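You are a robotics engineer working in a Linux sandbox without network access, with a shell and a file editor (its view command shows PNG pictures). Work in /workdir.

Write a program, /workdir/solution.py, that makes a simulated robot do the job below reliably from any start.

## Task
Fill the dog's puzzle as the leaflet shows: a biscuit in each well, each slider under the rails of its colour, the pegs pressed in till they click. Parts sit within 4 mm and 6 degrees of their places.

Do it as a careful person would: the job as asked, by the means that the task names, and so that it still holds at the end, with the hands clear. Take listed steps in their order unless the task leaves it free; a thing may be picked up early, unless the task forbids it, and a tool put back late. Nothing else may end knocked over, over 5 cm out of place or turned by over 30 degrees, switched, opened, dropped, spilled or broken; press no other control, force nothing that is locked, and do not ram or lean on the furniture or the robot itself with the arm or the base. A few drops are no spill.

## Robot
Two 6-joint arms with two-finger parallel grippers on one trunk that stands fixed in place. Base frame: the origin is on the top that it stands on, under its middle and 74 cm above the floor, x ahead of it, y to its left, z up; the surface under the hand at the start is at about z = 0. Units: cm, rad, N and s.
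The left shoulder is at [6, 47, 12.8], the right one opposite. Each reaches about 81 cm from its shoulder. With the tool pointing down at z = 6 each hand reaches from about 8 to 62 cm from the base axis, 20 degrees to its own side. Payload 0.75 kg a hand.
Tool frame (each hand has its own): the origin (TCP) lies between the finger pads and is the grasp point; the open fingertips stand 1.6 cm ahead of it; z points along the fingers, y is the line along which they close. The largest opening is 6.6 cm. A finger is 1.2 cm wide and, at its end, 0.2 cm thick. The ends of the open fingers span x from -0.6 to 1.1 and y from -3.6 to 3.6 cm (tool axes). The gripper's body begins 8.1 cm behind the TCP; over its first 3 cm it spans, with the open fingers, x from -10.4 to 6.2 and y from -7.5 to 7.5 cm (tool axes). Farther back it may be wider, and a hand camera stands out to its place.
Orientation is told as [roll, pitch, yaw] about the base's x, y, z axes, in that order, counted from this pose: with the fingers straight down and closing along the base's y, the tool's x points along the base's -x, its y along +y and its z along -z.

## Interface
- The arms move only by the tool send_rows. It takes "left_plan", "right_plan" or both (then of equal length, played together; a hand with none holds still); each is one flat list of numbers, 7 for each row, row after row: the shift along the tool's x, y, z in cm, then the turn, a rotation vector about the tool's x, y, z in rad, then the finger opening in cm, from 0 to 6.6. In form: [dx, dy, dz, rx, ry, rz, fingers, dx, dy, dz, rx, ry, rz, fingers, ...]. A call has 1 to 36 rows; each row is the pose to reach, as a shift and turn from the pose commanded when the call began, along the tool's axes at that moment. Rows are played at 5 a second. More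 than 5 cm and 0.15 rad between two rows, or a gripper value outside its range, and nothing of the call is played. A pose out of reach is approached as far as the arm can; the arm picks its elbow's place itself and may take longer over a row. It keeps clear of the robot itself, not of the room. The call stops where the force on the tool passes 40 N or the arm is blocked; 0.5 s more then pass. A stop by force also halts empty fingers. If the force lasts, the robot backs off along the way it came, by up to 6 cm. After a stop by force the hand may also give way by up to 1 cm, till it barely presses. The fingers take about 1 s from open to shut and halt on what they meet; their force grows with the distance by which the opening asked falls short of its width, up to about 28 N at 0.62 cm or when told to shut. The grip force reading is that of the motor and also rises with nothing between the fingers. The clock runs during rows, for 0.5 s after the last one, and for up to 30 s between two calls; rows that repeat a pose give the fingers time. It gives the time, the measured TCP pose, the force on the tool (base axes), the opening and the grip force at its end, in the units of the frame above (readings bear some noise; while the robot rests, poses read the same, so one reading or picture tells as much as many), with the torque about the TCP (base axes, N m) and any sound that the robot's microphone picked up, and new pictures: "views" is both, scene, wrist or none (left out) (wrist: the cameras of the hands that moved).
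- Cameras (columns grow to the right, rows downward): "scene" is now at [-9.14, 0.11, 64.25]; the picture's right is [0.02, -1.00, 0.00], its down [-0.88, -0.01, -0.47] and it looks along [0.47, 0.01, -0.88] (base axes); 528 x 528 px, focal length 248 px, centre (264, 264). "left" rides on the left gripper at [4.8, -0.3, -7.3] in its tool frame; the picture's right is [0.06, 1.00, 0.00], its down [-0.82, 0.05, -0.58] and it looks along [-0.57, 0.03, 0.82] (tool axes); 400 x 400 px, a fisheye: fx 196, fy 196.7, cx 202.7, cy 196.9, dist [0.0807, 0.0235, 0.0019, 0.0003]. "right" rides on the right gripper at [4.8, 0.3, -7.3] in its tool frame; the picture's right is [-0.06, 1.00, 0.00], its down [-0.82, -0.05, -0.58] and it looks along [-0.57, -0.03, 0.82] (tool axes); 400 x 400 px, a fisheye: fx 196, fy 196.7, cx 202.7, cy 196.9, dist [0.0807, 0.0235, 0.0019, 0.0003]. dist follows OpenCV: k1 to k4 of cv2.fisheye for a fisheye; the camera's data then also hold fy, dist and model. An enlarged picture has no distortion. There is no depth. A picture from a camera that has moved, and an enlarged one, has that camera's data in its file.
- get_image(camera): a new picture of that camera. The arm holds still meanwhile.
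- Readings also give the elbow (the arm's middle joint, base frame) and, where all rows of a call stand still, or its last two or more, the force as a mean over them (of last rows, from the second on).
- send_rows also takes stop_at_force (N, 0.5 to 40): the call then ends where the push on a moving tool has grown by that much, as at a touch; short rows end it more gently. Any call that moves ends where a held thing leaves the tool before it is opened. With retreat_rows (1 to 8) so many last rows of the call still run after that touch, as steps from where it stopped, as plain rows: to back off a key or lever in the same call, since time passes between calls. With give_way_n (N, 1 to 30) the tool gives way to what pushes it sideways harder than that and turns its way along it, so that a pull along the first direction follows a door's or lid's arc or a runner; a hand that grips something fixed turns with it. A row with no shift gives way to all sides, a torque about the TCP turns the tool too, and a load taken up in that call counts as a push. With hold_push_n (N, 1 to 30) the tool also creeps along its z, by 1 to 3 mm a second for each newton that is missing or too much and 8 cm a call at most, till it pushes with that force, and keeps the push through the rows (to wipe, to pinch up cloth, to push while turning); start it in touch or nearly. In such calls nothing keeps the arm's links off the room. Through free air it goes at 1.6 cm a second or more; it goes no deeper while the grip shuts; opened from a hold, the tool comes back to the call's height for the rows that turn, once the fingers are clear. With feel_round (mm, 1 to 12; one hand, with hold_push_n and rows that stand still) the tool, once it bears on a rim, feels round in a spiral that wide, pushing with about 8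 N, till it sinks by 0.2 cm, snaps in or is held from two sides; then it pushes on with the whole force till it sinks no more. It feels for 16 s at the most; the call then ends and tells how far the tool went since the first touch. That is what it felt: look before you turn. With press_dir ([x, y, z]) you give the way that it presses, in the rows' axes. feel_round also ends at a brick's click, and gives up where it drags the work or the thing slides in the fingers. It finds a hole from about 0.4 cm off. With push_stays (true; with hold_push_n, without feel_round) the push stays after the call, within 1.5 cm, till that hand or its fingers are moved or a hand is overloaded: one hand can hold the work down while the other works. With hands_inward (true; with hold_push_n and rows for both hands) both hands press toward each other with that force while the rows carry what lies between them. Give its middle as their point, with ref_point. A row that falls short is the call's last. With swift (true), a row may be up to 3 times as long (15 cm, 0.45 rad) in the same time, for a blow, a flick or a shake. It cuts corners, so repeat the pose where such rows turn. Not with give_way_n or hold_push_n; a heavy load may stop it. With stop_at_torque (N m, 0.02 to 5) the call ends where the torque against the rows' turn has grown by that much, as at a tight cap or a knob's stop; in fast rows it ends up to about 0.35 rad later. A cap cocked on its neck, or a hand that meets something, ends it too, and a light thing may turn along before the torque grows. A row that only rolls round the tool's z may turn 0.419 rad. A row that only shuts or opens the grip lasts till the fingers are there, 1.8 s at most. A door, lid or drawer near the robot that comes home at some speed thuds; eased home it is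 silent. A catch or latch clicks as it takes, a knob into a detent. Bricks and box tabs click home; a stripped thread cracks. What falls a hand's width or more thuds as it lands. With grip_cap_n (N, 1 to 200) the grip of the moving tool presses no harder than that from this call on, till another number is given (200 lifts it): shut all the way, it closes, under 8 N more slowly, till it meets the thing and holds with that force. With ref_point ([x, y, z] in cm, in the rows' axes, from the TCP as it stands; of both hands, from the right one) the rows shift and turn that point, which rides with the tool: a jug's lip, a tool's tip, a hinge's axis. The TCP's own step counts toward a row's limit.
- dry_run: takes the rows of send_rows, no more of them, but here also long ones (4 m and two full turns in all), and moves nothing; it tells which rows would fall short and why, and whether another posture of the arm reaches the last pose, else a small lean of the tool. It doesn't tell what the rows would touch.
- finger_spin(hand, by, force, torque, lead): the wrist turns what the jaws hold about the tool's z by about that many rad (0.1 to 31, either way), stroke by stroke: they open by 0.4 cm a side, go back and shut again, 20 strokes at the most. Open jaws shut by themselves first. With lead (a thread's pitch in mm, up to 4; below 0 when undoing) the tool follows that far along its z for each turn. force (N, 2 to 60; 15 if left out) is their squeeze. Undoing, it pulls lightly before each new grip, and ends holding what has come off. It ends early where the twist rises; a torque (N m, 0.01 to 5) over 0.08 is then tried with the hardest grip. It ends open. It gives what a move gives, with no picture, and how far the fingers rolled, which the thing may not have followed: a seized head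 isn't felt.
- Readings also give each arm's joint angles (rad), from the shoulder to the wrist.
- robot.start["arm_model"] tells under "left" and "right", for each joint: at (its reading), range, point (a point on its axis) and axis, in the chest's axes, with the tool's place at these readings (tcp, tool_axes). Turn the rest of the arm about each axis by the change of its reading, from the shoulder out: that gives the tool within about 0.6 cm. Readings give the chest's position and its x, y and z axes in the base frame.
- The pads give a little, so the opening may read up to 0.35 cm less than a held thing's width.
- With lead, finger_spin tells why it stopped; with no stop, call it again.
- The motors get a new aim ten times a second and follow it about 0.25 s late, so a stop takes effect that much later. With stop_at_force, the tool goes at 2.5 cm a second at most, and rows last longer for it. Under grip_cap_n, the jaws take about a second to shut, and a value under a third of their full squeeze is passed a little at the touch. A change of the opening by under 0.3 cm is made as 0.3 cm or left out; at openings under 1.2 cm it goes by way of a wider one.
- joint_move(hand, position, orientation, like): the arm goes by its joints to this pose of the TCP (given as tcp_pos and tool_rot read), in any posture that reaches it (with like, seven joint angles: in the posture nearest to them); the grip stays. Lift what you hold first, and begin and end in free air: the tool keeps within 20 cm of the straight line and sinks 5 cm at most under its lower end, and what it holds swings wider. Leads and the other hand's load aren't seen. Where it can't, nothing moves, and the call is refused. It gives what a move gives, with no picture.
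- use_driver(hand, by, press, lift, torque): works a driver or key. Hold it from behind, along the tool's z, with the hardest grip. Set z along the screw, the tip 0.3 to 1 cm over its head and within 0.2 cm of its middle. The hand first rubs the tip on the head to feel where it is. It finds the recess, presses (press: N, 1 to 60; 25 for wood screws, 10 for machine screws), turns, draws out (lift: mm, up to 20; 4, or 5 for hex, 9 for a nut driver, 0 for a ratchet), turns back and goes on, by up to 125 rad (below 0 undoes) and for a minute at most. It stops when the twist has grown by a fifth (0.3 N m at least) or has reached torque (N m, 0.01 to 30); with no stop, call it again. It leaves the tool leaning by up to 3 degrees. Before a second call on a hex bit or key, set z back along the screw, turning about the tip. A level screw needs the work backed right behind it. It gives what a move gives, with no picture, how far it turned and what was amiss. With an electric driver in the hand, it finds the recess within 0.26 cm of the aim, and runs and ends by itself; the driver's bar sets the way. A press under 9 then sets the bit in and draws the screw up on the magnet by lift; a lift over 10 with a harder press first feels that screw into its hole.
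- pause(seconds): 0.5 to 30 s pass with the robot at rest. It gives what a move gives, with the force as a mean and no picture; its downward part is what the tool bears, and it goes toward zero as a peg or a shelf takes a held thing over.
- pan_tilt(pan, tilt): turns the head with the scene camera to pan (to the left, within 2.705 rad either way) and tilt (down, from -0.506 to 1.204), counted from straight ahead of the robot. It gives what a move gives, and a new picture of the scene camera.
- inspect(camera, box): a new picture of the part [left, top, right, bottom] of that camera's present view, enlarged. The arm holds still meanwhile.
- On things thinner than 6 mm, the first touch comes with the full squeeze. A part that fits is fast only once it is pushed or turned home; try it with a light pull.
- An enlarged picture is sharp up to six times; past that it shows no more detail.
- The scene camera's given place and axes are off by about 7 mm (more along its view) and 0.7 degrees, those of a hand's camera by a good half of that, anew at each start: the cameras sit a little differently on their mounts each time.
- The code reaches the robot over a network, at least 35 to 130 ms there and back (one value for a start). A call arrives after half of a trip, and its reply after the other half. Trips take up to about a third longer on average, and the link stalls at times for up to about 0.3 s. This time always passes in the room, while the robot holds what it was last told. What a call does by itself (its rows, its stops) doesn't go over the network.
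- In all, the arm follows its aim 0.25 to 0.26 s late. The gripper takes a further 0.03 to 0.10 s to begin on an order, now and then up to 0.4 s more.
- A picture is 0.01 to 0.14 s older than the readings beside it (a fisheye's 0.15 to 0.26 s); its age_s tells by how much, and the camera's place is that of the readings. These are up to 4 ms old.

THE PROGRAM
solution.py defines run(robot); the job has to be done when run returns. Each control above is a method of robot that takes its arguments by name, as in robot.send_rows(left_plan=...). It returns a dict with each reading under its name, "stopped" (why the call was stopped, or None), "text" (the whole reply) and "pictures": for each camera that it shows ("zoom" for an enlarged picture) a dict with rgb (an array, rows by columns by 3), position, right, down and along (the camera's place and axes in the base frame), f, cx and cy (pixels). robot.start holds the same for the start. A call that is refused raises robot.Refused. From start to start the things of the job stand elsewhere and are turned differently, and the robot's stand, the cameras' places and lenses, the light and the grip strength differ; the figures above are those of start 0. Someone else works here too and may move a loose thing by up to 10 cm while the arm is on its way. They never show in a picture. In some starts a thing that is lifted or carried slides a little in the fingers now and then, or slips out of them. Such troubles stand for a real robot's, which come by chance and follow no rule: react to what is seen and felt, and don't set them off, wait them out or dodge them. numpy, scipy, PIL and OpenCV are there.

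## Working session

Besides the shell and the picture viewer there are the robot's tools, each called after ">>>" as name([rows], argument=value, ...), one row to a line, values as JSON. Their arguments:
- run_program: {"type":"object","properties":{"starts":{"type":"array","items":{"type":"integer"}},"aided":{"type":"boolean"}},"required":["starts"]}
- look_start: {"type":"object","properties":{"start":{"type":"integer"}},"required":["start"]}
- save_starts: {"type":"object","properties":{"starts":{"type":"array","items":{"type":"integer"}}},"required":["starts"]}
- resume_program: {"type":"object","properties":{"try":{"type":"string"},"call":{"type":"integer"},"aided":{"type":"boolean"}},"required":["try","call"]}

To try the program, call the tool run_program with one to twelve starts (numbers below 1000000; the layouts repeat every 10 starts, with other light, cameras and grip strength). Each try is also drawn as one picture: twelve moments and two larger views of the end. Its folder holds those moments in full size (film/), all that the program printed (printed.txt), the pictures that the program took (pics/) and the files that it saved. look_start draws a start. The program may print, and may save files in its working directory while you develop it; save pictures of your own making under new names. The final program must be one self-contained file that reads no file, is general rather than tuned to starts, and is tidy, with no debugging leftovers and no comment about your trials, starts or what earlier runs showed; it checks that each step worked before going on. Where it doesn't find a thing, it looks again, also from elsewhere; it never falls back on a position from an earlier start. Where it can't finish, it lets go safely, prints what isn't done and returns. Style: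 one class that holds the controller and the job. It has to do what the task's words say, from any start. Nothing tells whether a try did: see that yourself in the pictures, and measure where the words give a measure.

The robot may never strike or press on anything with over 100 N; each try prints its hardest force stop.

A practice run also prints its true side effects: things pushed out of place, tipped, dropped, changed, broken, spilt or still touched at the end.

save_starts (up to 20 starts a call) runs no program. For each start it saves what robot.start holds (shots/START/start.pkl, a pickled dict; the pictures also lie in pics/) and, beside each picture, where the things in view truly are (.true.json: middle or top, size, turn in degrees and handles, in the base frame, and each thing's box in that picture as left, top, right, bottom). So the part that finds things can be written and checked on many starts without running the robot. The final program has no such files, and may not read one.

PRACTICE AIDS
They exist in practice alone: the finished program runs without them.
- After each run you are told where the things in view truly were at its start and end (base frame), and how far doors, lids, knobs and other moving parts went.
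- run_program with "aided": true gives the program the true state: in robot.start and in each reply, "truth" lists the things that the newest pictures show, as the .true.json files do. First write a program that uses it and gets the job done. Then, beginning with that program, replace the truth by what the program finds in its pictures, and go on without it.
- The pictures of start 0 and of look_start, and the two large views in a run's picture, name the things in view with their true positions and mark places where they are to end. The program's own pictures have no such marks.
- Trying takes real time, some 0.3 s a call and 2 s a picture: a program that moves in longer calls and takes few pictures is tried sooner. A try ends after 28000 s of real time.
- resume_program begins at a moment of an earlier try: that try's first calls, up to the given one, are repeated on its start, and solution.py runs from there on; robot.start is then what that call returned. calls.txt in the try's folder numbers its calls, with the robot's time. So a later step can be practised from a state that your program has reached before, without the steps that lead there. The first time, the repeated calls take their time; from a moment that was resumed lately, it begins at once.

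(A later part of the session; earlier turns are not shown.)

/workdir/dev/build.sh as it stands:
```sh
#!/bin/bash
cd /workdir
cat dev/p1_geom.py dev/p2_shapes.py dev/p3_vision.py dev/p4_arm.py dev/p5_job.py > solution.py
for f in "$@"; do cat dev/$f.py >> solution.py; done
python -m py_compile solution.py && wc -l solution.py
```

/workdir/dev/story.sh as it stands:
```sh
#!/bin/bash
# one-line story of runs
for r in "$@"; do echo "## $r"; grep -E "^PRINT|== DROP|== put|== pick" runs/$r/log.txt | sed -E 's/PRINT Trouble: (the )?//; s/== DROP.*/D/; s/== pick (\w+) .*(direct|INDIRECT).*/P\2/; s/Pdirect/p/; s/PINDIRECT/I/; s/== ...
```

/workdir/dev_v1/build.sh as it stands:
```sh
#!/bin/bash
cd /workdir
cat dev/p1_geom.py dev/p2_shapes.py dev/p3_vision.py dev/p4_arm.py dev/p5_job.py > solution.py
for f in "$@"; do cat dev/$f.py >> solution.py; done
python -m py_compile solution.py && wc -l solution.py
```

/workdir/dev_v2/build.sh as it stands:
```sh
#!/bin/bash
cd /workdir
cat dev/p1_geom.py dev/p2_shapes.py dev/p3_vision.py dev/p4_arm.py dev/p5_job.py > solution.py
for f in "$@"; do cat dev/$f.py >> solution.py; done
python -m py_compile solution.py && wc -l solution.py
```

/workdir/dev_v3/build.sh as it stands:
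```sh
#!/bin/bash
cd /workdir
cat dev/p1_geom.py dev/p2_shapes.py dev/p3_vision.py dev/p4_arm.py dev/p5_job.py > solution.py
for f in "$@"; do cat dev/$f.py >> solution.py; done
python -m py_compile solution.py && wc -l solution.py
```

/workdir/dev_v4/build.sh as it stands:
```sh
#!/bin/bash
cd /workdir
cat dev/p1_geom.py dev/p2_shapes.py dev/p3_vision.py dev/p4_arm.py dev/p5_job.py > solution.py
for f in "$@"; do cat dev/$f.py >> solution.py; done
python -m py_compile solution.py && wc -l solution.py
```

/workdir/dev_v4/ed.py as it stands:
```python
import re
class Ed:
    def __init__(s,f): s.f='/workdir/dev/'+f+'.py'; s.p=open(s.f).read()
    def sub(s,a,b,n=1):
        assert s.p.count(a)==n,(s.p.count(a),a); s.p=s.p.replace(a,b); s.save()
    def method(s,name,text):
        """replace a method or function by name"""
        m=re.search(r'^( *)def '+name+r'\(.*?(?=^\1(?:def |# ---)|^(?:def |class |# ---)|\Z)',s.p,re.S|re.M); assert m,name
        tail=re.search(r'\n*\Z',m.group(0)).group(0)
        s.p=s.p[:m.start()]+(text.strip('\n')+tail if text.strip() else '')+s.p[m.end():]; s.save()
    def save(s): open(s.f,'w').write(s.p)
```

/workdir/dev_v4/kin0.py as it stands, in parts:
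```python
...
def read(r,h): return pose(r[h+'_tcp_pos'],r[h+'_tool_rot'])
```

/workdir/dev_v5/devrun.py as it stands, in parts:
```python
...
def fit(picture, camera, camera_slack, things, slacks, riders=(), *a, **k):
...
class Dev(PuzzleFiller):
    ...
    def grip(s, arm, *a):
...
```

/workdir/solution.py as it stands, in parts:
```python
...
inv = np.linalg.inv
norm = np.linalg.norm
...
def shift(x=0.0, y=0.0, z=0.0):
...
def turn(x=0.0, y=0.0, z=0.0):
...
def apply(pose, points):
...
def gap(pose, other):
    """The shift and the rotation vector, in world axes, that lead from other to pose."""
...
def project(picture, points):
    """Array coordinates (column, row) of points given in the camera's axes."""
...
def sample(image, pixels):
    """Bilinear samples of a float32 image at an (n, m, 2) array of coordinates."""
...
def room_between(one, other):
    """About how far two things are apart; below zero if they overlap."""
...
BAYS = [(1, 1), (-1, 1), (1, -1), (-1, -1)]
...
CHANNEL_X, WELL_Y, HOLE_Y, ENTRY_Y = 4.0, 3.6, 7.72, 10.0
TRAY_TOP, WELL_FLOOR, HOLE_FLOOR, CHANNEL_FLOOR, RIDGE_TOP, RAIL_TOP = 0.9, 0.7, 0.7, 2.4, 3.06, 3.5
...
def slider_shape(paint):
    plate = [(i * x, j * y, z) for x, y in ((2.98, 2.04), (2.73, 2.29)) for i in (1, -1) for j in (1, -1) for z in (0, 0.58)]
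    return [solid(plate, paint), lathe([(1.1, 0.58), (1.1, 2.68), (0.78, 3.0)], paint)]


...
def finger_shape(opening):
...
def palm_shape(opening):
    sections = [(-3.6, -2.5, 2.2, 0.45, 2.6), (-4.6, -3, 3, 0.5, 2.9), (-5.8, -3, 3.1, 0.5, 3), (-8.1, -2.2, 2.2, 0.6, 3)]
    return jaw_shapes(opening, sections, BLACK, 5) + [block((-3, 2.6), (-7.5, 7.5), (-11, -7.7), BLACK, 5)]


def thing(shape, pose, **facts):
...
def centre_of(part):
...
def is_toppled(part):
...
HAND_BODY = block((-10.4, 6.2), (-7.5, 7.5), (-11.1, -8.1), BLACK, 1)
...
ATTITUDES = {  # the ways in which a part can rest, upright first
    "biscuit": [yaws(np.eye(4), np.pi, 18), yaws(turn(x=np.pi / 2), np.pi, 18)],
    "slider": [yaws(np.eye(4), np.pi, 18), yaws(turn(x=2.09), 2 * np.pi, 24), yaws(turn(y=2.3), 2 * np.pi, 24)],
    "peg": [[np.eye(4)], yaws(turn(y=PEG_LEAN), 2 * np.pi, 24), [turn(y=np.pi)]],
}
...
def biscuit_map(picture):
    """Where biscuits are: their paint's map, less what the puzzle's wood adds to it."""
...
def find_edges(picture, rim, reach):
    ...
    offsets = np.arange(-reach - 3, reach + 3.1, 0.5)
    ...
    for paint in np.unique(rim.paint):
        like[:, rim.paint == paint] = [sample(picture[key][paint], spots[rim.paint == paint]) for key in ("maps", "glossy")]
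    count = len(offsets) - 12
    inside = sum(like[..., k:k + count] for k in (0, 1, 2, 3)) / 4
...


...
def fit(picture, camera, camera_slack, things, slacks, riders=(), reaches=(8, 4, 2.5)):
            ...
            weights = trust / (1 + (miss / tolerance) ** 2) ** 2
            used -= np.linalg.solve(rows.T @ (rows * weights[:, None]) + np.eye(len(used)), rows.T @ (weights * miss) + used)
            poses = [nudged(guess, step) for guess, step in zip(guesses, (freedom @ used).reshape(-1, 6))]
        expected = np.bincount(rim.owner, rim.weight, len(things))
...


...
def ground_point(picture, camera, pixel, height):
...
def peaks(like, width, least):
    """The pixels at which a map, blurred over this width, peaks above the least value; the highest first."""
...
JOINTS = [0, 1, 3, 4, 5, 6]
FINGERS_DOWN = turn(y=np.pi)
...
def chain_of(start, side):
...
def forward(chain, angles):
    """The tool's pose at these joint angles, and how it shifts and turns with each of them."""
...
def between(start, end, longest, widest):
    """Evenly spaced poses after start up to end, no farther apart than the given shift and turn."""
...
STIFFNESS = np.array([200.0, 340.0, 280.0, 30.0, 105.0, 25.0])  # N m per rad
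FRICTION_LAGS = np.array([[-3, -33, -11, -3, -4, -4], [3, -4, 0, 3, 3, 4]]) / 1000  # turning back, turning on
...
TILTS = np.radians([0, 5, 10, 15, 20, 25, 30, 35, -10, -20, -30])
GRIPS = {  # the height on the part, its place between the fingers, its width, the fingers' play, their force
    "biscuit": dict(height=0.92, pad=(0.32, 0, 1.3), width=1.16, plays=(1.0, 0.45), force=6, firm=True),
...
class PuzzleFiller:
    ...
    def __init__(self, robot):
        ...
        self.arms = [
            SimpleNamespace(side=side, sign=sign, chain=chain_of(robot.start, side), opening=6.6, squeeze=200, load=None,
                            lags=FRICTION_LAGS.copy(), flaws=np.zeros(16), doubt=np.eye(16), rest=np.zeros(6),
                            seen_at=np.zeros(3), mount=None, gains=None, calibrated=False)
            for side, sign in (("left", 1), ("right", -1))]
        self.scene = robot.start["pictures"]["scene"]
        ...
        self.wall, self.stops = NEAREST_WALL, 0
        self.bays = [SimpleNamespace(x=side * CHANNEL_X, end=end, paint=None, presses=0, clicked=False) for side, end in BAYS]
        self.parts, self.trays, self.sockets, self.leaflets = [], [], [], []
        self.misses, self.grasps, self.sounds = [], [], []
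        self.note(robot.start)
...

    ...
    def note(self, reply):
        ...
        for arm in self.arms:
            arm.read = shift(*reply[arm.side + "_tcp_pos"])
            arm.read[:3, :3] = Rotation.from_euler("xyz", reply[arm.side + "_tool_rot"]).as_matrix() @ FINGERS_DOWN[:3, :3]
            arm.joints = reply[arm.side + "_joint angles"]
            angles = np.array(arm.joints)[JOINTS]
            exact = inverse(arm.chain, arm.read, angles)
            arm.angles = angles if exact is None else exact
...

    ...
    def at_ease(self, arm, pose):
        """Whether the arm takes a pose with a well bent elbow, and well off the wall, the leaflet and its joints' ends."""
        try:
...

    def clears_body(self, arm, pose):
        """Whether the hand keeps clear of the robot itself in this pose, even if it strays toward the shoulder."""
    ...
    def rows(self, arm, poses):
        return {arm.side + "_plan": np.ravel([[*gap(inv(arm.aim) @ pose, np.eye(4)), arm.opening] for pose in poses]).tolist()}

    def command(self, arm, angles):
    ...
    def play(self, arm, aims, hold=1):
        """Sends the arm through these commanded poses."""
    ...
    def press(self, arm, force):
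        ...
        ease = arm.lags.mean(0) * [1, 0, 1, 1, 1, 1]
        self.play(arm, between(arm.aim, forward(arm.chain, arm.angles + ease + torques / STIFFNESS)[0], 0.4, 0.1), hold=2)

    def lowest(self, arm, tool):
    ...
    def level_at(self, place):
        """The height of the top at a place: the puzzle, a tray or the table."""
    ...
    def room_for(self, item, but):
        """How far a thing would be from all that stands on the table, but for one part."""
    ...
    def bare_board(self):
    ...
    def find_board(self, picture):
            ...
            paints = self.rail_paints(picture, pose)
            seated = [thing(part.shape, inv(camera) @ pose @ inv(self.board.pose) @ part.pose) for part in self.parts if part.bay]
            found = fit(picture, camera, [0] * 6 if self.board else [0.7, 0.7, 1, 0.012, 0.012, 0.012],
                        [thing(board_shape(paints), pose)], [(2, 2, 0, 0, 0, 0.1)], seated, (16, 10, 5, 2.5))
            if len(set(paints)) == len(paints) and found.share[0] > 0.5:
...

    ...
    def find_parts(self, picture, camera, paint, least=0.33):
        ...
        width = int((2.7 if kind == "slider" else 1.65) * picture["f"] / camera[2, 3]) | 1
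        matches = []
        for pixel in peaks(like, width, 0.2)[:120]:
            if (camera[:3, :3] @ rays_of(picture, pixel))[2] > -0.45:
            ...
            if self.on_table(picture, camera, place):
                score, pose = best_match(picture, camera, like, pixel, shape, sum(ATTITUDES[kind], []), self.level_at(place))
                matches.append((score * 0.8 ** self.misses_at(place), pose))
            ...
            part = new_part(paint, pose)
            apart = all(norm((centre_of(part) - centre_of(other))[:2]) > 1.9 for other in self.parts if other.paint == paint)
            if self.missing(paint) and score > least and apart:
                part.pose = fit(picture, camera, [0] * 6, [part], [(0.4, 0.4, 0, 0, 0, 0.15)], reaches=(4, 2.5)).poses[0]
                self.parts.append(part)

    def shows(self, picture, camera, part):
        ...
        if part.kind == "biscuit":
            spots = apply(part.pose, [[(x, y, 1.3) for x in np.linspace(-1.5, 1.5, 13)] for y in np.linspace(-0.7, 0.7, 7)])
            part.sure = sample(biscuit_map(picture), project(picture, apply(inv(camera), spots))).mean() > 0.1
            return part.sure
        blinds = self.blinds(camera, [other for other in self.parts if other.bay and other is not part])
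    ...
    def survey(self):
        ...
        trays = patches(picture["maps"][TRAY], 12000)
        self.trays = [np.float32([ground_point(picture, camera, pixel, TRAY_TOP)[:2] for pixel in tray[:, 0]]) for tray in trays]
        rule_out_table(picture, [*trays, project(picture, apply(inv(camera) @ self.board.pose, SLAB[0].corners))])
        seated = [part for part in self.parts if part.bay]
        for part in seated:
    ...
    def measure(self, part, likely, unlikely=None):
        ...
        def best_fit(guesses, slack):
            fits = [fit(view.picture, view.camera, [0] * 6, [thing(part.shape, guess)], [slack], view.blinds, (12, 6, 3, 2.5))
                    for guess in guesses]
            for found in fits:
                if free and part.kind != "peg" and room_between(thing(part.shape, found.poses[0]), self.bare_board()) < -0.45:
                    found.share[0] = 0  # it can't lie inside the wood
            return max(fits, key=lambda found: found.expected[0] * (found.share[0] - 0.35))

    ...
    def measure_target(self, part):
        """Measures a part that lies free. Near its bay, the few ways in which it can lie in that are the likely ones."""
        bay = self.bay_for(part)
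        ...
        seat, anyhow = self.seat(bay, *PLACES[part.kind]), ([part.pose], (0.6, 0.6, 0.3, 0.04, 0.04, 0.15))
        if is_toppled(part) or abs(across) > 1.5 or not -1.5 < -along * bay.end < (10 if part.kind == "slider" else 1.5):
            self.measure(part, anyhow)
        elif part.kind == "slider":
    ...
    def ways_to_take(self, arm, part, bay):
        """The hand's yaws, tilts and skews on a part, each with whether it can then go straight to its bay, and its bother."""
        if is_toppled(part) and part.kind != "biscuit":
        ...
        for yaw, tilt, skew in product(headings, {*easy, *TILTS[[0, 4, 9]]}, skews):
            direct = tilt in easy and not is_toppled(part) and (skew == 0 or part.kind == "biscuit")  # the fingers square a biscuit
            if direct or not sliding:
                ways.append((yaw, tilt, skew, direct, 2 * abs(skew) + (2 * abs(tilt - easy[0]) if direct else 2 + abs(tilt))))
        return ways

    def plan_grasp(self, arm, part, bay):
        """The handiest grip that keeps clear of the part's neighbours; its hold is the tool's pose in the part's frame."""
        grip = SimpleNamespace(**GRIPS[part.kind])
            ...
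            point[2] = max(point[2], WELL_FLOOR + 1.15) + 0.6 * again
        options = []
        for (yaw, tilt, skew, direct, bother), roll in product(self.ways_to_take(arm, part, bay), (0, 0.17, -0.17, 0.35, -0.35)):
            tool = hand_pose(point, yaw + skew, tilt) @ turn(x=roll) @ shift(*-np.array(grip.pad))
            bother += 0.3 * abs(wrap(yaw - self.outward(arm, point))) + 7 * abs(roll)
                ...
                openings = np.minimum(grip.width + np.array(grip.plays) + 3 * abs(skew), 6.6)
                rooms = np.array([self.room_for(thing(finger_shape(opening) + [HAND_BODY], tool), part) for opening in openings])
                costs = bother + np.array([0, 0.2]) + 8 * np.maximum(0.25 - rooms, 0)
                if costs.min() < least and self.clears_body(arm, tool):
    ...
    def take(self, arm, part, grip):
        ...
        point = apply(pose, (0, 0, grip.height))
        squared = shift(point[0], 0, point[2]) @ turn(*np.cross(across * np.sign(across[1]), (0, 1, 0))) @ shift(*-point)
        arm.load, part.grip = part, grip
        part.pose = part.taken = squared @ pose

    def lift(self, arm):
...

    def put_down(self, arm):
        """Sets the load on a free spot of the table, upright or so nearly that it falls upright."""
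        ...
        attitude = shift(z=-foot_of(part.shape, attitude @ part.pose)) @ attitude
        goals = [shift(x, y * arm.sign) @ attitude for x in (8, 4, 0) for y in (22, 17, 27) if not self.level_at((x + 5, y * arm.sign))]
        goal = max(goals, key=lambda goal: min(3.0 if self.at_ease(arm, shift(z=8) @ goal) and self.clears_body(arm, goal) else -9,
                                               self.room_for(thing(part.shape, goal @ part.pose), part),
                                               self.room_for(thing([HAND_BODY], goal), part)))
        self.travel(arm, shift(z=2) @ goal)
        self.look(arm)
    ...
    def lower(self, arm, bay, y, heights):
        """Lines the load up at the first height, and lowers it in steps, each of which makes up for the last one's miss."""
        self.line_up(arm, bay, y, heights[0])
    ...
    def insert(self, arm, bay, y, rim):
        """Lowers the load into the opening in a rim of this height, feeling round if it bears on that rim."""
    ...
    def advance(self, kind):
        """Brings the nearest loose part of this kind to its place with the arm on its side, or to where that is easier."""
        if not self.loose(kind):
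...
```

```bash
cd /workdir; cp solution.py /tmp/before.py; cat > /tmp/e3.py <<'EOF'
import sys; sys.path.insert(0,'/workdir/dev')
from ed import Ed
e=Ed('p2_shapes')
e.sub('''    plate = [(i * x, j * y, z) for x, y in ((2.98, 2.04), (2.73, 2.29)) for i in (1, -1) for j in (1, -1) for z in (0, 0.58)]
''','''    plate = [(i * x, j * y, z) for x, y in ((2.98, 2.04), (2.73, 2.29))
             for i in (1, -1) for j in (1, -1) for z in (0, 0.58)]
''')
e.sub('''    sections = [(-3.6, -2.5, 2.2, 0.45, 2.6), (-4.6, -3, 3, 0.5, 2.9), (-5.8, -3, 3.1, 0.5, 3), (-8.1, -2.2, 2.2, 0.6, 3)]
''','''    sections = [(-3.6, -2.5, 2.2, 0.45, 2.6), (-4.6, -3, 3, 0.5, 2.9),
                (-5.8, -3, 3.1, 0.5, 3), (-8.1, -2.2, 2.2, 0.6, 3)]
''')
e=Ed('p3_vision')
e.sub('''        like[:, rim.paint == paint] = [sample(picture[key][paint], spots[rim.paint == paint]) for key in ("maps", "glossy")]
''','''        chosen = rim.paint == paint
        like[:, chosen] = [sample(picture[key][paint], spots[chosen]) for key in ("maps", "glossy")]
''')
e.sub('''            used -= np.linalg.solve(rows.T @ (rows * weights[:, None]) + np.eye(len(used)), rows.T @ (weights * miss) + used)
''','''            curvature = rows.T @ (rows * weights[:, None]) + np.eye(len(used))
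            used -= np.linalg.solve(curvature, rows.T @ (weights * miss) + used)
''')
e=Ed('p5_job')
e.sub('''            SimpleNamespace(side=side, sign=sign, chain=chain_of(robot.start, side), opening=6.6, squeeze=200, load=None,
                            lags=FRICTION_LAGS.copy(), flaws=np.zeros(16), doubt=np.eye(16), rest=np.zeros(6),
                            seen_at=np.zeros(3), mount=None, gains=None, calibrated=False)
''','''            SimpleNamespace(side=side, sign=sign, chain=chain_of(robot.start, side), opening=6.6, squeeze=200,
                            load=None, lags=FRICTION_LAGS.copy(), flaws=np.zeros(16), doubt=np.eye(16),
                            rest=np.zeros(6), seen_at=np.zeros(3), mount=None, gains=None, calibrated=False)
''')
e.sub('''        self.bays = [SimpleNamespace(x=side * CHANNEL_X, end=end, paint=None, presses=0, clicked=False) for side, end in BAYS]
''','''        self.bays = [SimpleNamespace(x=side * CHANNEL_X, end=end, paint=None, presses=0, clicked=False)
                     for side, end in BAYS]
''')
e.sub('''            arm.read = shift(*reply[arm.side + "_tcp_pos"])
            arm.read[:3, :3] = Rotation.from_euler("xyz", reply[arm.side + "_tool_rot"]).as_matrix() @ FINGERS_DOWN[:3, :3]
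            arm.joints = reply[arm.side + "_joint angles"]
            angles = np.array(arm.joints)[JOINTS]
''','''            attitude = turn(*Rotation.from_euler("xyz", reply[arm.side + "_tool_rot"]).as_rotvec())
            arm.read = shift(*reply[arm.side + "_tcp_pos"]) @ attitude @ FINGERS_DOWN
            angles = np.array(reply[arm.side + "_joint angles"])[JOINTS]
''')
e.sub('''"""Whether the arm takes a pose with a well bent elbow, and well off the wall, the leaflet and its joints' ends."""''',
      '''"""Whether the arm takes a pose with a well bent elbow, far from the wall, the leaflet and its limits."""''')
e.sub('''        return {arm.side + "_plan": np.ravel([[*gap(inv(arm.aim) @ pose, np.eye(4)), arm.opening] for pose in poses]).tolist()}
''','''        rows = [[*gap(inv(arm.aim) @ pose, np.eye(4)), arm.opening] for pose in poses]
        return {arm.side + "_plan": np.ravel(rows).tolist()}
''')
e.sub('''        self.play(arm, between(arm.aim, forward(arm.chain, arm.angles + ease + torques / STIFFNESS)[0], 0.4, 0.1), hold=2)
''','''        goal = forward(arm.chain, arm.angles + ease + torques / STIFFNESS)[0]
        self.play(arm, between(arm.aim, goal, 0.4, 0.1), hold=2)
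''')
e.sub('''            seated = [thing(part.shape, inv(camera) @ pose @ inv(self.board.pose) @ part.pose) for part in self.parts if part.bay]
''','''            seated = [thing(part.shape, inv(camera) @ pose @ inv(self.board.pose) @ part.pose)
                      for part in self.parts if part.bay]
''')
e.sub('''        matches = []
        for pixel in peaks(like, width, 0.2)[:120]:''','''        attitudes, matches = sum(ATTITUDES[kind], []), []
        for pixel in peaks(like, width, 0.2)[:120]:''')
e.sub('''pixel, shape, sum(ATTITUDES[kind], []), self.level_at(place))''','''pixel, shape, attitudes, self.level_at(place))''')
e.sub('''            apart = all(norm((centre_of(part) - centre_of(other))[:2]) > 1.9 for other in self.parts if other.paint == paint)
''','''            apart = all(norm((centre_of(part) - centre_of(other))[:2]) > 1.9
                        for other in self.parts if other.paint == paint)
''')
e.sub('''                part.pose = fit(picture, camera, [0] * 6, [part], [(0.4, 0.4, 0, 0, 0, 0.15)], reaches=(4, 2.5)).poses[0]
''','''                found = fit(picture, camera, [0] * 6, [part], [(0.4, 0.4, 0, 0, 0, 0.15)], reaches=(4, 2.5))
                part.pose = found.poses[0]
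''')
e.sub('''            spots = apply(part.pose, [[(x, y, 1.3) for x in np.linspace(-1.5, 1.5, 13)] for y in np.linspace(-0.7, 0.7, 7)])
            part.sure = sample(biscuit_map(picture), project(picture, apply(inv(camera), spots))).mean() > 0.1
''','''            top = [[(x, y, 1.3) for x in np.linspace(-1.5, 1.5, 13)] for y in np.linspace(-0.7, 0.7, 7)]
            part.sure = sample(biscuit_map(picture), project(picture, apply(inv(camera) @ part.pose, top))).mean() > 0.1
''')
e.sub('''        self.trays = [np.float32([ground_point(picture, camera, pixel, TRAY_TOP)[:2] for pixel in tray[:, 0]]) for tray in trays]
''','''        self.trays = [np.float32([ground_point(picture, camera, pixel, TRAY_TOP)[:2] for pixel in tray[:, 0]])
                      for tray in trays]
''')
e.sub('''            fits = [fit(view.picture, view.camera, [0] * 6, [thing(part.shape, guess)], [slack], view.blinds, (12, 6, 3, 2.5))
                    for guess in guesses]
            for found in fits:
                if free and part.kind != "peg" and room_between(thing(part.shape, found.poses[0]), self.bare_board()) < -0.45:
                    found.share[0] = 0  # it can't lie inside the wood
''','''            fits = [fit(view.picture, view.camera, [0] * 6, [thing(part.shape, guess)], [slack], view.blinds,
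                        (12, 6, 3, 2.5)) for guess in guesses]
            for found in fits if free and part.kind != "peg" else ():
                if room_between(thing(part.shape, found.poses[0]), self.bare_board()) < -0.45:
                    found.share[0] = 0  # it can't lie inside the wood
''')
e.sub('''"""Measures a part that lies free. Near its bay, the few ways in which it can lie in that are the likely ones."""''',
      '''"""Measures a part that lies free. Near its bay, it is likely to lie in one of the ways that the bay allows."""''')
e.sub('''        if is_toppled(part) or abs(across) > 1.5 or not -1.5 < -along * bay.end < (10 if part.kind == "slider" else 1.5):
''','''        near = abs(across) <= 1.5 and -1.5 < -along * bay.end < (10 if part.kind == "slider" else 1.5)
        if is_toppled(part) or not near:
''')
e.sub('''"""The hand's yaws, tilts and skews on a part, each with whether it can then go straight to its bay, and its bother."""''',
      '''"""The hand's yaws, tilts and skews on a part, each with whether it leads direct to the bay, and its bother."""''')
e.sub('''            direct = tilt in easy and not is_toppled(part) and (skew == 0 or part.kind == "biscuit")  # the fingers square a biscuit
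            if direct or not sliding:
                ways.append((yaw, tilt, skew, direct, 2 * abs(skew) + (2 * abs(tilt - easy[0]) if direct else 2 + abs(tilt))))
''','''            square = skew == 0 or part.kind == "biscuit"  # the fingers turn a biscuit square
            direct = square and tilt in easy and not is_toppled(part)
            bother = 2 * abs(skew) + (2 * abs(tilt - easy[0]) if direct else 2 + abs(tilt))
            if direct or not sliding:
                ways.append((yaw, tilt, skew, direct, bother))
''')
e.sub('''"""The handiest grip that keeps clear of the part's neighbours; its hold is the tool's pose in the part's frame."""''',
      '''"""The handiest grip that keeps clear of other things; its hold is the tool's pose in the part's frame."""''')
e.sub('''        options = []
        for (yaw, tilt, skew, direct, bother), roll in product(self.ways_to_take(arm, part, bay), (0, 0.17, -0.17, 0.35, -0.35)):
''','''        options = []
        for (yaw, tilt, skew, direct, bother), roll in product(self.ways_to_take(arm, part, bay), ROLLS):
''')
e.sub('''GRIPS = {  #''','''ROLLS = (0, 0.17, -0.17, 0.35, -0.35)
GRIPS = {  #''')
e.sub('''                rooms = np.array([self.room_for(thing(finger_shape(opening) + [HAND_BODY], tool), part) for opening in openings])
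''','''                hands = [thing(finger_shape(opening) + [HAND_BODY], tool) for opening in openings]
                rooms = np.array([self.room_for(hand, part) for hand in hands])
''')
e.sub('''        squared = shift(point[0], 0, point[2]) @ turn(*np.cross(across * np.sign(across[1]), (0, 1, 0))) @ shift(*-point)
        arm.load, part.grip = part, grip
        part.pose = part.taken = squared @ pose
''','''        squaring = turn(*np.cross(across * np.sign(across[1]), (0, 1, 0)))
        arm.load, part.grip = part, grip
        part.pose = part.taken = shift(point[0], 0, point[2]) @ squaring @ shift(*-point) @ pose
''')
e.sub('''        goals = [shift(x, y * arm.sign) @ attitude for x in (8, 4, 0) for y in (22, 17, 27) if not self.level_at((x + 5, y * arm.sign))]
        goal = max(goals, key=lambda goal: min(3.0 if self.at_ease(arm, shift(z=8) @ goal) and self.clears_body(arm, goal) else -9,
                                               self.room_for(thing(part.shape, goal @ part.pose), part),
                                               self.room_for(thing([HAND_BODY], goal), part)))
''','''        goal = self.free_spot(arm, attitude)
''')
e.sub('''    def put_down(self, arm):''','''    def free_spot(self, arm, attitude):
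        """The tool's pose in this attitude, beside the trunk, in which the hand and its load have the most room."""
        def room(goal):
            easy = self.at_ease(arm, shift(z=8) @ goal) and self.clears_body(arm, goal)
            items = thing(arm.load.shape, goal @ arm.load.pose), thing([HAND_BODY], goal)
            return min(3 if easy else -9, *(self.room_for(item, arm.load) for item in items))

        spots = product((8, 4, 0), arm.sign * np.array([22, 17, 27]))
        return max((shift(x, y) @ attitude for x, y in spots if not self.level_at((x + 5, y))), key=room)

    def put_down(self, arm):''')
e.sub('''"""Lines the load up at the first height, and lowers it in steps, each of which makes up for the last one's miss."""''',
      '''"""Lines the load up at the first height and lowers it in steps; each makes up for the last one's miss."""''')
e.sub('''"""Brings the nearest loose part of this kind to its place with the arm on its side, or to where that is easier."""''',
      '''"""Takes the nearest loose part of this kind to its bay, by way of the table if it needs another grip."""''')
EOF
python /tmp/e3.py; dev/build.sh; awk 'length>120{print FNR": "length": "$0}' solution.py; grep -n "\.joints" solution.py dev/devrun.py dev/xdrop.py; python -m pyflakes solution.py 2>&1 | head; cat dev/xdrop.py
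```

```text
1540 solution.py
python3.13: No module named pyflakes


class Dropper(Dev):
    def open_bays(s, kind): return super().open_bays(kind) if kind in DROPS else []
    def place(s, arm, part, bay):
        n = s.count[part.kind] = s.count.get(part.kind, -1) + 1
        s.armed = n in s.when[part.kind]
        try: super().place(arm, part, bay)
        finally: s.armed = False
    def travel(s, arm, goal):
        s.fire = bool(getattr(s, 'armed', False) and arm.load); s.armed = False
        try: super().travel(arm, goal)
        finally: s.fire = False
    def send(s, arm, poses, **o):
        if getattr(s, 'fire', False):
            s.fire = False; k = s.rng.integers(1, len(poses) + 1)
            super().send(arm, poses[:k]); load, arm.load = arm.load, None
            arm.opening = min(6.6, arm.width + .8); super().send(arm, [arm.aim] * 2); arm.opening = 0; arm.load = load
            say(f'== DROP {load.kind} #{s.robot.n} at', apply(inv(s.board.pose), s.load_pose(arm)[:3, 3]))
            poses = poses[k - 1:] + [poses[-1]] * 4
        return super().send(arm, poses, **o)
def run(robot):
    spy = Spy(robot); t0 = time.time(); s = Dropper(spy)
    s.rng = np.random.default_rng(int(abs(robot.start['pictures']['scene']['position'][0]) * 1e4) + SEED); s.count = {}
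    s.when = {k: set(s.rng.choice(n + 3, n, replace=False)) for k, n in DROPS.items()}
    try: s.run()
    except Exception: say(traceback.format_exc()); _print(traceback.format_exc()[-300:])
    say('end', spy.n, 'calls', spy.pics, 'pictures', spy.t, 's; real', round(time.time() - t0), 'cpu', round(time.process_time()))
    pickle.dump(spy.calls, open('calls.pkl', 'wb'))
SEED = 0
DROPS = dict(peg=7)
```

```bash
cd /workdir; rm -rf dev_v6; mkdir dev_v6; cp dev/p[1-5]_{geom,shapes,vision,arm,job}.py dev_v6/ 2>/dev/null; sed -i 's/^DROPS = .*/DROPS = dict(biscuit=1, slider=1, peg=2)/; s/^SEED = .*/SEED = 5/' dev/xdrop.py; dev/build.sh devrun xdrop
```

```text
1683 solution.py
```

>>> run_program(starts=[1,2,4,5,8,9], aided=true)

```text
start 1: the program ran to its end; ended at 759 s after 506 calls; force stops 0; side effects: none; picture: runs/029_start1/film.png
truly, at the start (base frame, cm): dog puzzle board middle [20.7, 0.8, 1.7], turned -85.0 degrees; bone biscuit middle [19.1, -19.6, 1.6], turned 5.0 degrees; red slider middle [20.0, 21.9, 2.4], turned -90.0 degrees; bone biscuit middle [19.1, -24.5, 1.6], turned -5.0 degrees; yellow slider middle [20.0, 31.5, 2.4], turned -90.0 degrees; bone biscuit middle [19.1, -29.4, 1.6], turned 5.0 degrees; blue slider middle [29.0, 21.9, 2.4], turned -90.0 degrees; bone biscuit middle [19.2, -34.3, 1.6], turned -5.0 degrees; green slider middle [29.0, 31.5, 2.4], turned -90.0 degrees; locking peg middle [26.9, -22.9, 3.5], turned -90.0 degrees; locking peg middle [27.0, -30.9, 3.5], turned -90.0 degrees; locking peg middle [33.4, -22.8, 3.5], turned -90.0 degrees; locking peg middle [33.5, -30.8, 3.5], turned -90.0 degrees; biscuit board middle [25.9, -26.9, 1.1], turned -90.0 degrees; leaflet middle [51.1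, -39.6, 13.3], turned -93.0 degrees; slider board middle [24.5, 26.7, 0.5], turned -90.0 degrees
truly, at the end (base frame, cm): dog puzzle board middle [20.7, 1.2, 1.7], turned -85.0 degrees; red slider middle [24.4, 5.1, 3.9], turned -85.0 degrees; yellow slider middle [24.9, -2.1, 3.9], turned -85.0 degrees; blue slider middle [16.4, 4.4, 3.9], turned -85.0 degrees; green slider middle [17.0, -2.8, 3.9], turned -85.0 degrees; locking peg middle [23.9, 9.2, 3.3], turned -45.0 degrees; locking peg middle [25.3, -6.2, 3.4], turned 40.0 degrees; locking peg middle [16.0, 8.5, 3.3], turned -9.0 degrees; locking peg middle [17.4, -6.9, 3.4], turned 5.0 degrees; leaflet middle [51.1, -39.6, 13.3], turned -93.0 degrees; biscuit board middle [25.9, -26.9, 1.1], turned -90.0 degrees; slider board middle [24.5, 26.7, 0.5], turned -90.0 degrees
The puzzle is filled.

start 2: the program ran to its end; ended at 778 s after 532 calls; force stops 0; side effects: none; picture: runs/029_start2/film.png
truly, at the start (base frame, cm): dog puzzle board middle [25.5, 0.5, 1.7], turned -96.0 degrees; bone biscuit middle [20.1, -19.9, 1.6], turned -2.0 degrees; red slider middle [20.0, 21.9, 2.4], turned -90.0 degrees; bone biscuit middle [19.5, -24.7, 1.6], turned -12.0 degrees; yellow slider middle [20.0, 31.5, 2.4], turned -90.0 degrees; bone biscuit middle [19.0, -29.6, 1.6], turned -2.0 degrees; blue slider middle [29.0, 21.9, 2.4], turned -90.0 degrees; bone biscuit middle [18.4, -34.5, 1.6], turned -12.0 degrees; green slider middle [29.0, 31.5, 2.4], turned -90.0 degrees; locking peg middle [27.5, -24.0, 3.5], turned -97.0 degrees; locking peg middle [26.5, -32.0, 3.5], turned -97.0 degrees; locking peg middle [33.9, -24.8, 3.5], turned -97.0 degrees; locking peg middle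 [33.0, -32.7, 3.5], turned -97.0 degrees; biscuit board middle [26.0, -27.9, 1.1], turned -97.0 degrees; slider board middle [24.5, 26.7, 0.5], turned -90.0 degrees; leaflet middle [52.8, -39.2, 13.3], turned -88.0 degrees
truly, at the end (base frame, cm): dog puzzle board middle [25.4, 1.1, 1.7], turned -96.0 degrees; red slider middle [29.8, 4.3, 3.9], turned -96.0 degrees; yellow slider middle [29.0, -2.9, 3.9], turned -96.0 degrees; blue slider middle [21.8, 5.1, 3.9], turned -96.0 degrees; green slider middle [21.0, -2.1, 3.9], turned -96.0 degrees; locking peg middle [30.1, 8.3, 3.3], turned -61.0 degrees; locking peg middle [28.5, -7.0, 3.3], turned 26.0 degrees; locking peg middle [22.2, 9.2, 3.3], turned -82.0 degrees; locking peg middle [20.6, -6.2, 3.3], turned -39.0 degrees; biscuit board middle [25.9, -27.9, 1.1], turned -97.0 degrees; leaflet middle [52.8, -39.2, 13.3], turned -88.0 degrees; slider board middle [24.5, 26.7, 0.5], turned -90.0 degrees
The puzzle is filled.

start 4: the program ran to its end; ended at 989 s after 681 calls; force stops 0; side effects: none; picture: runs/029_start4/film.png
truly, at the start (base frame, cm): dog puzzle board middle [25.3, -0.1, 1.7], turned -95.0 degrees; bone biscuit middle [21.3, -20.1, 1.6], turned -1.0 degrees; red slider middle [20.0, 21.9, 2.4], turned -90.0 degrees; bone biscuit middle [20.7, -25.0, 1.6], turned -11.0 degrees; yellow slider middle [20.0, 31.5, 2.4], turned -90.0 degrees; bone biscuit middle [20.2, -29.9, 1.6], turned -1.0 degrees; blue slider middle [29.0, 21.9, 2.4], turned -90.0 degrees; bone biscuit middle [19.7, -34.7, 1.6], turned -11.0 degrees; green slider middle [29.0, 31.5, 2.4], turned -90.0 degrees; locking peg middle [28.7, -24.2, 3.5], turned -96.0 degrees; locking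 peg middle [27.8, -32.2, 3.5], turned -96.0 degrees; locking peg middle [35.1, -24.9, 3.5], turned -96.0 degrees; locking peg middle [34.3, -32.9, 3.5], turned -96.0 degrees; slider board middle [24.5, 26.7, 0.5], turned -90.0 degrees; biscuit board middle [27.2, -28.1, 1.1], turned -96.0 degrees; leaflet middle [52.9, -39.1, 13.3], turned -97.0 degrees
truly, at the end (base frame, cm): dog puzzle board middle [25.2, 0.3, 1.7], turned -96.0 degrees; red slider middle [29.5, 3.5, 3.9], turned -96.0 degrees; yellow slider middle [28.8, -3.7, 3.9], turned -96.0 degrees; blue slider middle [21.6, 4.3, 3.9], turned -96.0 degrees; green slider middle [20.8, -2.9, 3.9], turned -96.0 degrees; locking peg middle [29.9, 7.6, 3.3], turned -58.0 degrees; locking peg middle [28.4, -7.8, 3.3], turned -45.0 degrees; locking peg middle [22.0, 8.4, 3.3], turned -47.0 degrees; locking peg middle [20.4, -6.9, 3.3], turned 47.0 degrees; biscuit board middle [27.2, -28.2, 1.1], turned -96.0 degrees; leaflet middle [53.2, -39.2, 13.3], turned -98.0 degrees; slider board middle [24.5, 26.7, 0.5], turned -90.0 degrees
The puzzle is filled.

start 5: the program ran to its end; ended at 734 s after 513 calls; force stops 0; side effects: none; picture: runs/029_start5/film.png
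truly, at the start (base frame, cm): dog puzzle board middle [20.0, 0.3, 1.7], turned -88.0 degrees; bone biscuit middle [21.0, -20.2, 1.6], turned 0.0 degrees; red slider middle [18.4, 23.1, 2.4], turned -97.0 degrees; bone biscuit middle [20.6, -25.1, 1.6], turned -10.0 degrees; yellow slider middle [19.6, 32.6, 2.4], turned -97.0 degrees; bone biscuit middle [20.2, -30.0, 1.6], turned 0.0 degrees; blue slider middle [27.3, 22.0, 2.4], turned -97.0 degrees; bone biscuit middle [19.8, -34.9, 1.6], turned -10.0 degrees; green slider middle [28.5, 31.5, 2.4], turned -97.0 degrees; locking peg middle [28.5, -24.2, 3.5], turned -95.0 degrees; locking peg middle [27.9, -32.1, 3.5], turned -95.0 degrees; locking peg middle [35.0, -24.7, 3.5], turned -95.0 degrees; locking peg middle [34.3, -32.7, 3.5], turned -95.0 degrees; leaflet middle [55.4, -39.1, 13.3], turned -87.0 degrees; biscuit board middle [27.2, -28.1, 1.1], turned -95.0 degrees; slider board middle [23.5, 27.3, 0.5], turned -97.0 degrees
truly, at the end (base frame, cm): dog puzzle board middle [19.9, 0.6, 1.7], turned -88.0 degrees; red slider middle [23.7, 4.3, 3.9], turned -88.0 degrees; yellow slider middle [24.0, -2.9, 3.9], turned -88.0 degrees; blue slider middle [15.8, 4.0, 3.9], turned -88.0 degrees; bone biscuit middle [16.0, -3.1, 1.4], turned 93.0 degrees; green slider middle [16.1, -3.2, 3.9], turned -88.0 degrees; locking peg middle [23.6, 8.4, 3.3], turned -47.0 degrees; locking peg middle [24.2, -7.0, 3.3], turned 36.0 degrees; locking peg middle [15.6, 8.1, 3.3], turned -38.0 degrees; locking peg middle [16.2, -7.3, 3.3], turned -29.0 degrees; biscuit board middle [27.1, -28.1, 1.1], turned -95.0 degrees; slider board middle [23.5, 27.3, 0.5], turned -97.0 degrees; leaflet middle [55.4, -39.1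, 13.3], turned -87.0 degrees
The puzzle is filled.

start 8: the program ran to its end; ended at 715 s after 507 calls; force stops 0; side effects: none; picture: runs/029_start8/film.png
truly, at the start (base frame, cm): dog puzzle board middle [21.5, 0.3, 1.7], turned -96.0 degrees; bone biscuit middle [18.5, -20.5, 1.6], turned 8.0 degrees; red slider middle [19.1, 22.9, 2.4], turned -94.0 degrees; bone biscuit middle [18.7, -25.4, 1.6], turned -2.0 degrees; yellow slider middle [19.8, 32.4, 2.4], turned -94.0 degrees; bone biscuit middle [18.9, -30.3, 1.6], turned 8.0 degrees; blue slider middle [28.1, 22.2, 2.4], turned -94.0 degrees; bone biscuit middle [19.1, -35.2, 1.6], turned -2.0 degrees; green slider middle [28.8, 31.8, 2.4], turned -94.0 degrees; locking peg middle [26.4, -23.4, 3.5], turned -87.0 degrees; locking peg middle [26.8, -31.4, 3.5], turned -87.0 degrees; locking peg middle [32.9, -23.2, 3.5], turned -87.0 degrees; locking peg middle [33.3, -31.1, 3.5], turned -87.0 degrees; leaflet middle [51.8, -37.9, 13.3], turned -84.0 degrees; biscuit board middle [25.6, -27.5, 1.1], turned -87.0 degrees; slider board middle [23.9, 27.3, 0.5], turned -94.0 degrees
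truly, at the end (base frame, cm): dog puzzle board middle [21.4, 0.7, 1.7], turned -95.0 degrees; red slider middle [25.7, 3.9, 3.9], turned -95.0 degrees; yellow slider middle [25.0, -3.3, 3.9], turned -95.0 degrees; blue slider middle [17.7, 4.6, 3.9], turned -95.0 degrees; green slider middle [17.1, -2.5, 3.9], turned 85.0 degrees; locking peg middle [26.1, 7.9, 3.3], turned 105.0 degrees; locking peg middle [24.6, -7.4, 3.3], turned -39.0 degrees; locking peg middle [18.2, 8.7, 3.3], turned -42.0 degrees; locking peg middle [16.7, -6.7, 3.3], turned -2.0 degrees; leaflet middle [51.8, -37.9, 13.3], turned -84.0 degrees; biscuit board middle [25.5, -27.6, 1.1], turned -88.0 degrees; slider board middle [23.9, 27.3, 0.5], turned -94.0 degrees
The puzzle is filled.

start 9: the program ran to its end; ended at 863 s after 588 calls; force stops 0; side effects: none; picture: runs/029_start9/film.png
truly, at the start (base frame, cm): dog puzzle board middle [22.7, -5.4, 1.7], turned -94.0 degrees; bone biscuit middle [19.9, -24.9, 1.6], turned 5.0 degrees; red slider middle [20.0, 16.9, 2.4], turned -90.0 degrees; bone biscuit middle [19.9, -29.8, 1.6], turned -5.0 degrees; yellow slider middle [20.0, 26.5, 2.4], turned -90.0 degrees; bone biscuit middle [19.9, -34.7, 1.6], turned 5.0 degrees; blue slider middle [29.0, 16.9, 2.4], turned -90.0 degrees; bone biscuit middle [19.9, -39.6, 1.6], turned -5.0 degrees; green slider middle [29.0, 26.5, 2.4], turned -90.0 degrees; locking peg middle [27.7, -28.2, 3.5], turned -90.0 degrees; locking peg middle [27.7, -36.2, 3.5], turned -90.0 degrees; locking peg middle [34.2, -28.2, 3.5], turned -90.0 degrees; locking peg middle [34.2, -36.2, 3.5], turned -90.0 degrees; leaflet middle [53.4, -42.6, 13.3], turned -93.0 degrees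; slider board middle [24.5, 21.7, 0.5], turned -90.0 degrees; biscuit board middle [26.7, -32.2, 1.1], turned -90.0 degrees
truly, at the end (base frame, cm): dog puzzle board middle [22.6, -5.1, 1.7], turned -94.0 degrees; red slider middle [26.8, -1.8, 3.9], turned -94.0 degrees; yellow slider middle [26.3, -9.0, 3.9], turned 86.0 degrees; blue slider middle [18.9, -1.3, 3.9], turned -94.0 degrees; green slider middle [18.3, -8.4, 3.9], turned 86.0 degrees; locking peg middle [27.1, 2.3, 3.3], turned -42.0 degrees; locking peg middle [42.2, -26.6, 1.2], turned 72.0 degrees; locking peg middle [19.2, 2.8, 3.3], turned 30.0 degrees; locking peg middle [26.0, -13.1, 3.3], turned -23.0 degrees; biscuit board middle [26.6, -32.2, 1.1], turned -91.0 degrees; leaflet middle [53.4, -42.6, 13.3], turned -93.0 degrees; slider board middle [24.5, 21.7, 0.5], turned -90.0 degrees
Not done: 1 of the pegs
```

```bash
cd /workdir; dev/build.sh; dev/story.sh 029_start{1,2,4,5,8,9} | cut -c1-700; grep -l Traceback runs/029_*/log.txt; grep -E "^survey|DROP|PRINT" runs/029_start9/log.txt | tail -12 | cut -c1-220
```

```text
1540 solution.py
## 029_start1
p;p;p;p;DROP;p;p;p;DROP;p;p;p;p;p;DROP;I;put;I;put;p;p;DROP;I;put;p;p;PRINT The puzzle is filled.;
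## 029_start2
p;p;p;DROP;p;p;p;p;p;DROP;I;fingers didn't get the slider;p;p;p;p;DROP;I;put;p;p;DROP;I;put;p;p;PRINT The puzzle is filled.;
## 029_start4
p;DROP;I;fingers didn't get the biscuit;I;put;p;p;p;p;p;DROP;p;p;p;p;p;p;p;p;DROP;peg isn't where it was seen;right arm can't take the peg as it lies;p;peg isn't where it was;I;peg isn't where it was;I;put;p;DROP;I;put;p;PRINT The puzzle is filled.;
## 029_start5
p;p;DROP;p;p;p;p;DROP;p;p;p;p;slider jams;p;p;p;p;DROP;I;put;p;DROP;I;put;p;p;PRINT The puzzle is filled.;
## 029_start8
p;DROP;p;p;p;p;p;p;p;p;DROP;I;put;p;p;DROP;p;DROP;I;put;p;p;p;p;PRINT The puzzle is filled.;
## 029_start9
p;DROP;p;p;p;p;p;p;p;p;DROP;I;fingers didn't get the slider;right arm was held up: row 1 (row 1: the arm can't take that;I;put;I;put;p;p;p;DROP;I;put;p;p;DROP;p;no loose peg is to be seen;no loose peg is to be seen;no loose peg is to be seen;PRINT Not done: 1 of the pegs;
runs/029_start9/log.txt
== DROP peg #390 at [ 13.2  -19.88   7.25]
PRINT Trouble: the peg slipped out of the fingers
survey 84 #397 board [23.34 -5.54] -4.0 wall 55.75 seated 9 p [  7.2 -30.7   0.9] | p [ 13.7 -30.2   0.9] | p [16.   4.1  0.9] lying
== DROP peg #458 at [  8.11 -22.     7.82]
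PRINT Trouble: the peg slipped out of the fingers
survey 98 #471 board [23.35 -5.54] -4.0 wall 55.75 seated 10 p [ 13.7 -30.2   0.9]
PRINT Trouble: no loose peg is to be seen
survey 116 #531 board [23.35 -5.54] -4.0 wall 55.75 seated 11 
PRINT Trouble: no loose peg is to be seen
survey 129 #564 board [23.35 -5.54] -4.0 wall 55.75 seated 11 
PRINT Trouble: no loose peg is to be seen
PRINT Not done: 1 of the pegs
```

View /workdir/runs/029_start9/film.png

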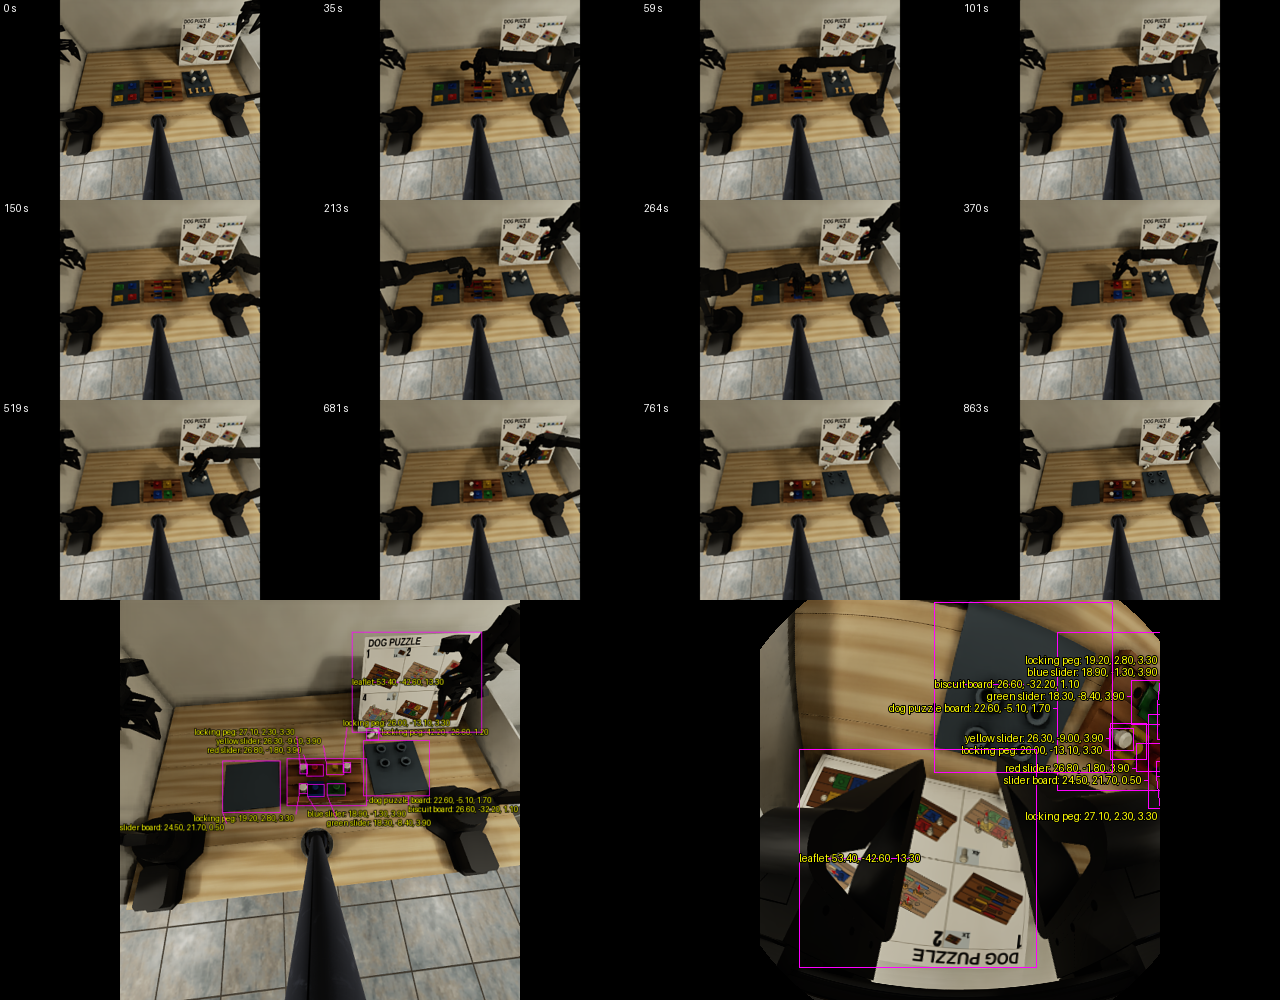

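```bash
cd /workdir; grep -A12 Traceback runs/029_start9/log.txt | grep -E "Error" | sort | uniq -c; grep -h "held up" runs/029_start9/log.txt | cut -c1-300; n=0; for d in runs/*/; do [ -f $d/log.txt ] || continue; grep -q "== DROP" $d/log.txt && continue; n=$((n+1)); grep -H "slipped out" $d/log.txt | grep PRINT | cut -c1-120; done; echo "$n runs without injected drops"; n=$(grep -n "held up" runs/029_start9/log.txt | head -1 | cut -d: -f1); sed -n "$((n-10)),$((n+3))p" runs/029_start9/log.txt | cut -c1-220
```

```text
      3     raise LookupError(f"no loose {kind} is to be seen")
      3 LookupError: no loose peg is to be seen
PRINT Trouble: the right arm was held up: row 1 (row 1: the arm can't take that pose from this posture; short by 0.0 cm and 0.052 rad)
54 runs without injected drops
== pick slider t=360.2 #251 INDIRECT z-axis [ 0.02  0.38 -0.93] y-axis [ 0.89 -0.43 -0.16] open 6.58 room -0.27
  move #252 r  to [11.19  4.37  5.12] off [ 0.06 -0.13  0.13] [ 0.2 -0.2 -0.2] F [ 0. -0.  2.] lag [-0.  1. -8.  3.  1. -1.]
look 58 #253 right corr [ 0.27  0.03 -0.1 ] [ 0.4  0.3 -0.4] all 0.67/187 brd 0.68 | slider 0.96 at [11.55  5.15  2.46] yaw -24.3 lean [-18.3 -40.3] TOPPLED [-0.32 -0.7  -0.63] | est-true [ 0.23  0.03 -0.09] z [-1.6, 4.9
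  settle 2 left [0.07 0.1  0.09] [ 0.4 -0.1 -0.2]
  move #256 r  to [11.34  4.36  3.  ] off [0.08 0.38 1.11] [ 1.2 -0.1  0. ] F [-0. -3. 14.] lag [  4.   9.   5.  -7. -12.   5.]
  press 0 -> [11.4   4.77  4.12] yaw 25.8 lean [-0.5 22.2] TOPPLED [-0.01  0.39 -0.92] F [-2.7 -4.5  3.2] w 6.61
  settle 1 left [-0.08 -0.41 -1.13] [-1.2  0.1 -0. ]
  grip [  0. 200.] -> 1.3 33.2
PRINT Trouble: the fingers didn't get the slider
  command #260 moved [ 0.07 -0.01  0.05] in 0.7s F [-2. -4. -1.]
PRINT Trouble: the right arm was held up: row 1 (row 1: the arm can't take that pose from this posture; short by 0.0 cm and 0.052 rad)
  move #261 r  to [  9.83 -34.25  23.99] off [0.21 0.06 0.18] [ 0.1 -0.4 -0.2] F [4. 2. 1.] lag [ -1. -37.   4.  -1.   3.  -5.]
  command #262 moved [-0.15 -0.07 -0.28] in 0.7s F [1. 1. 1.]
survey 59 #265 board [23.35 -5.54] -4.0 wall 55.75 seated 7 s3 [11.7  4.   2.3] lying | p [  6.7 -22.7   0.9] | p [  7.2 -30.7   0.9] | p [ 13.1 -22.2   0.9] | p [ 13.7 -30.2   0.9]
```

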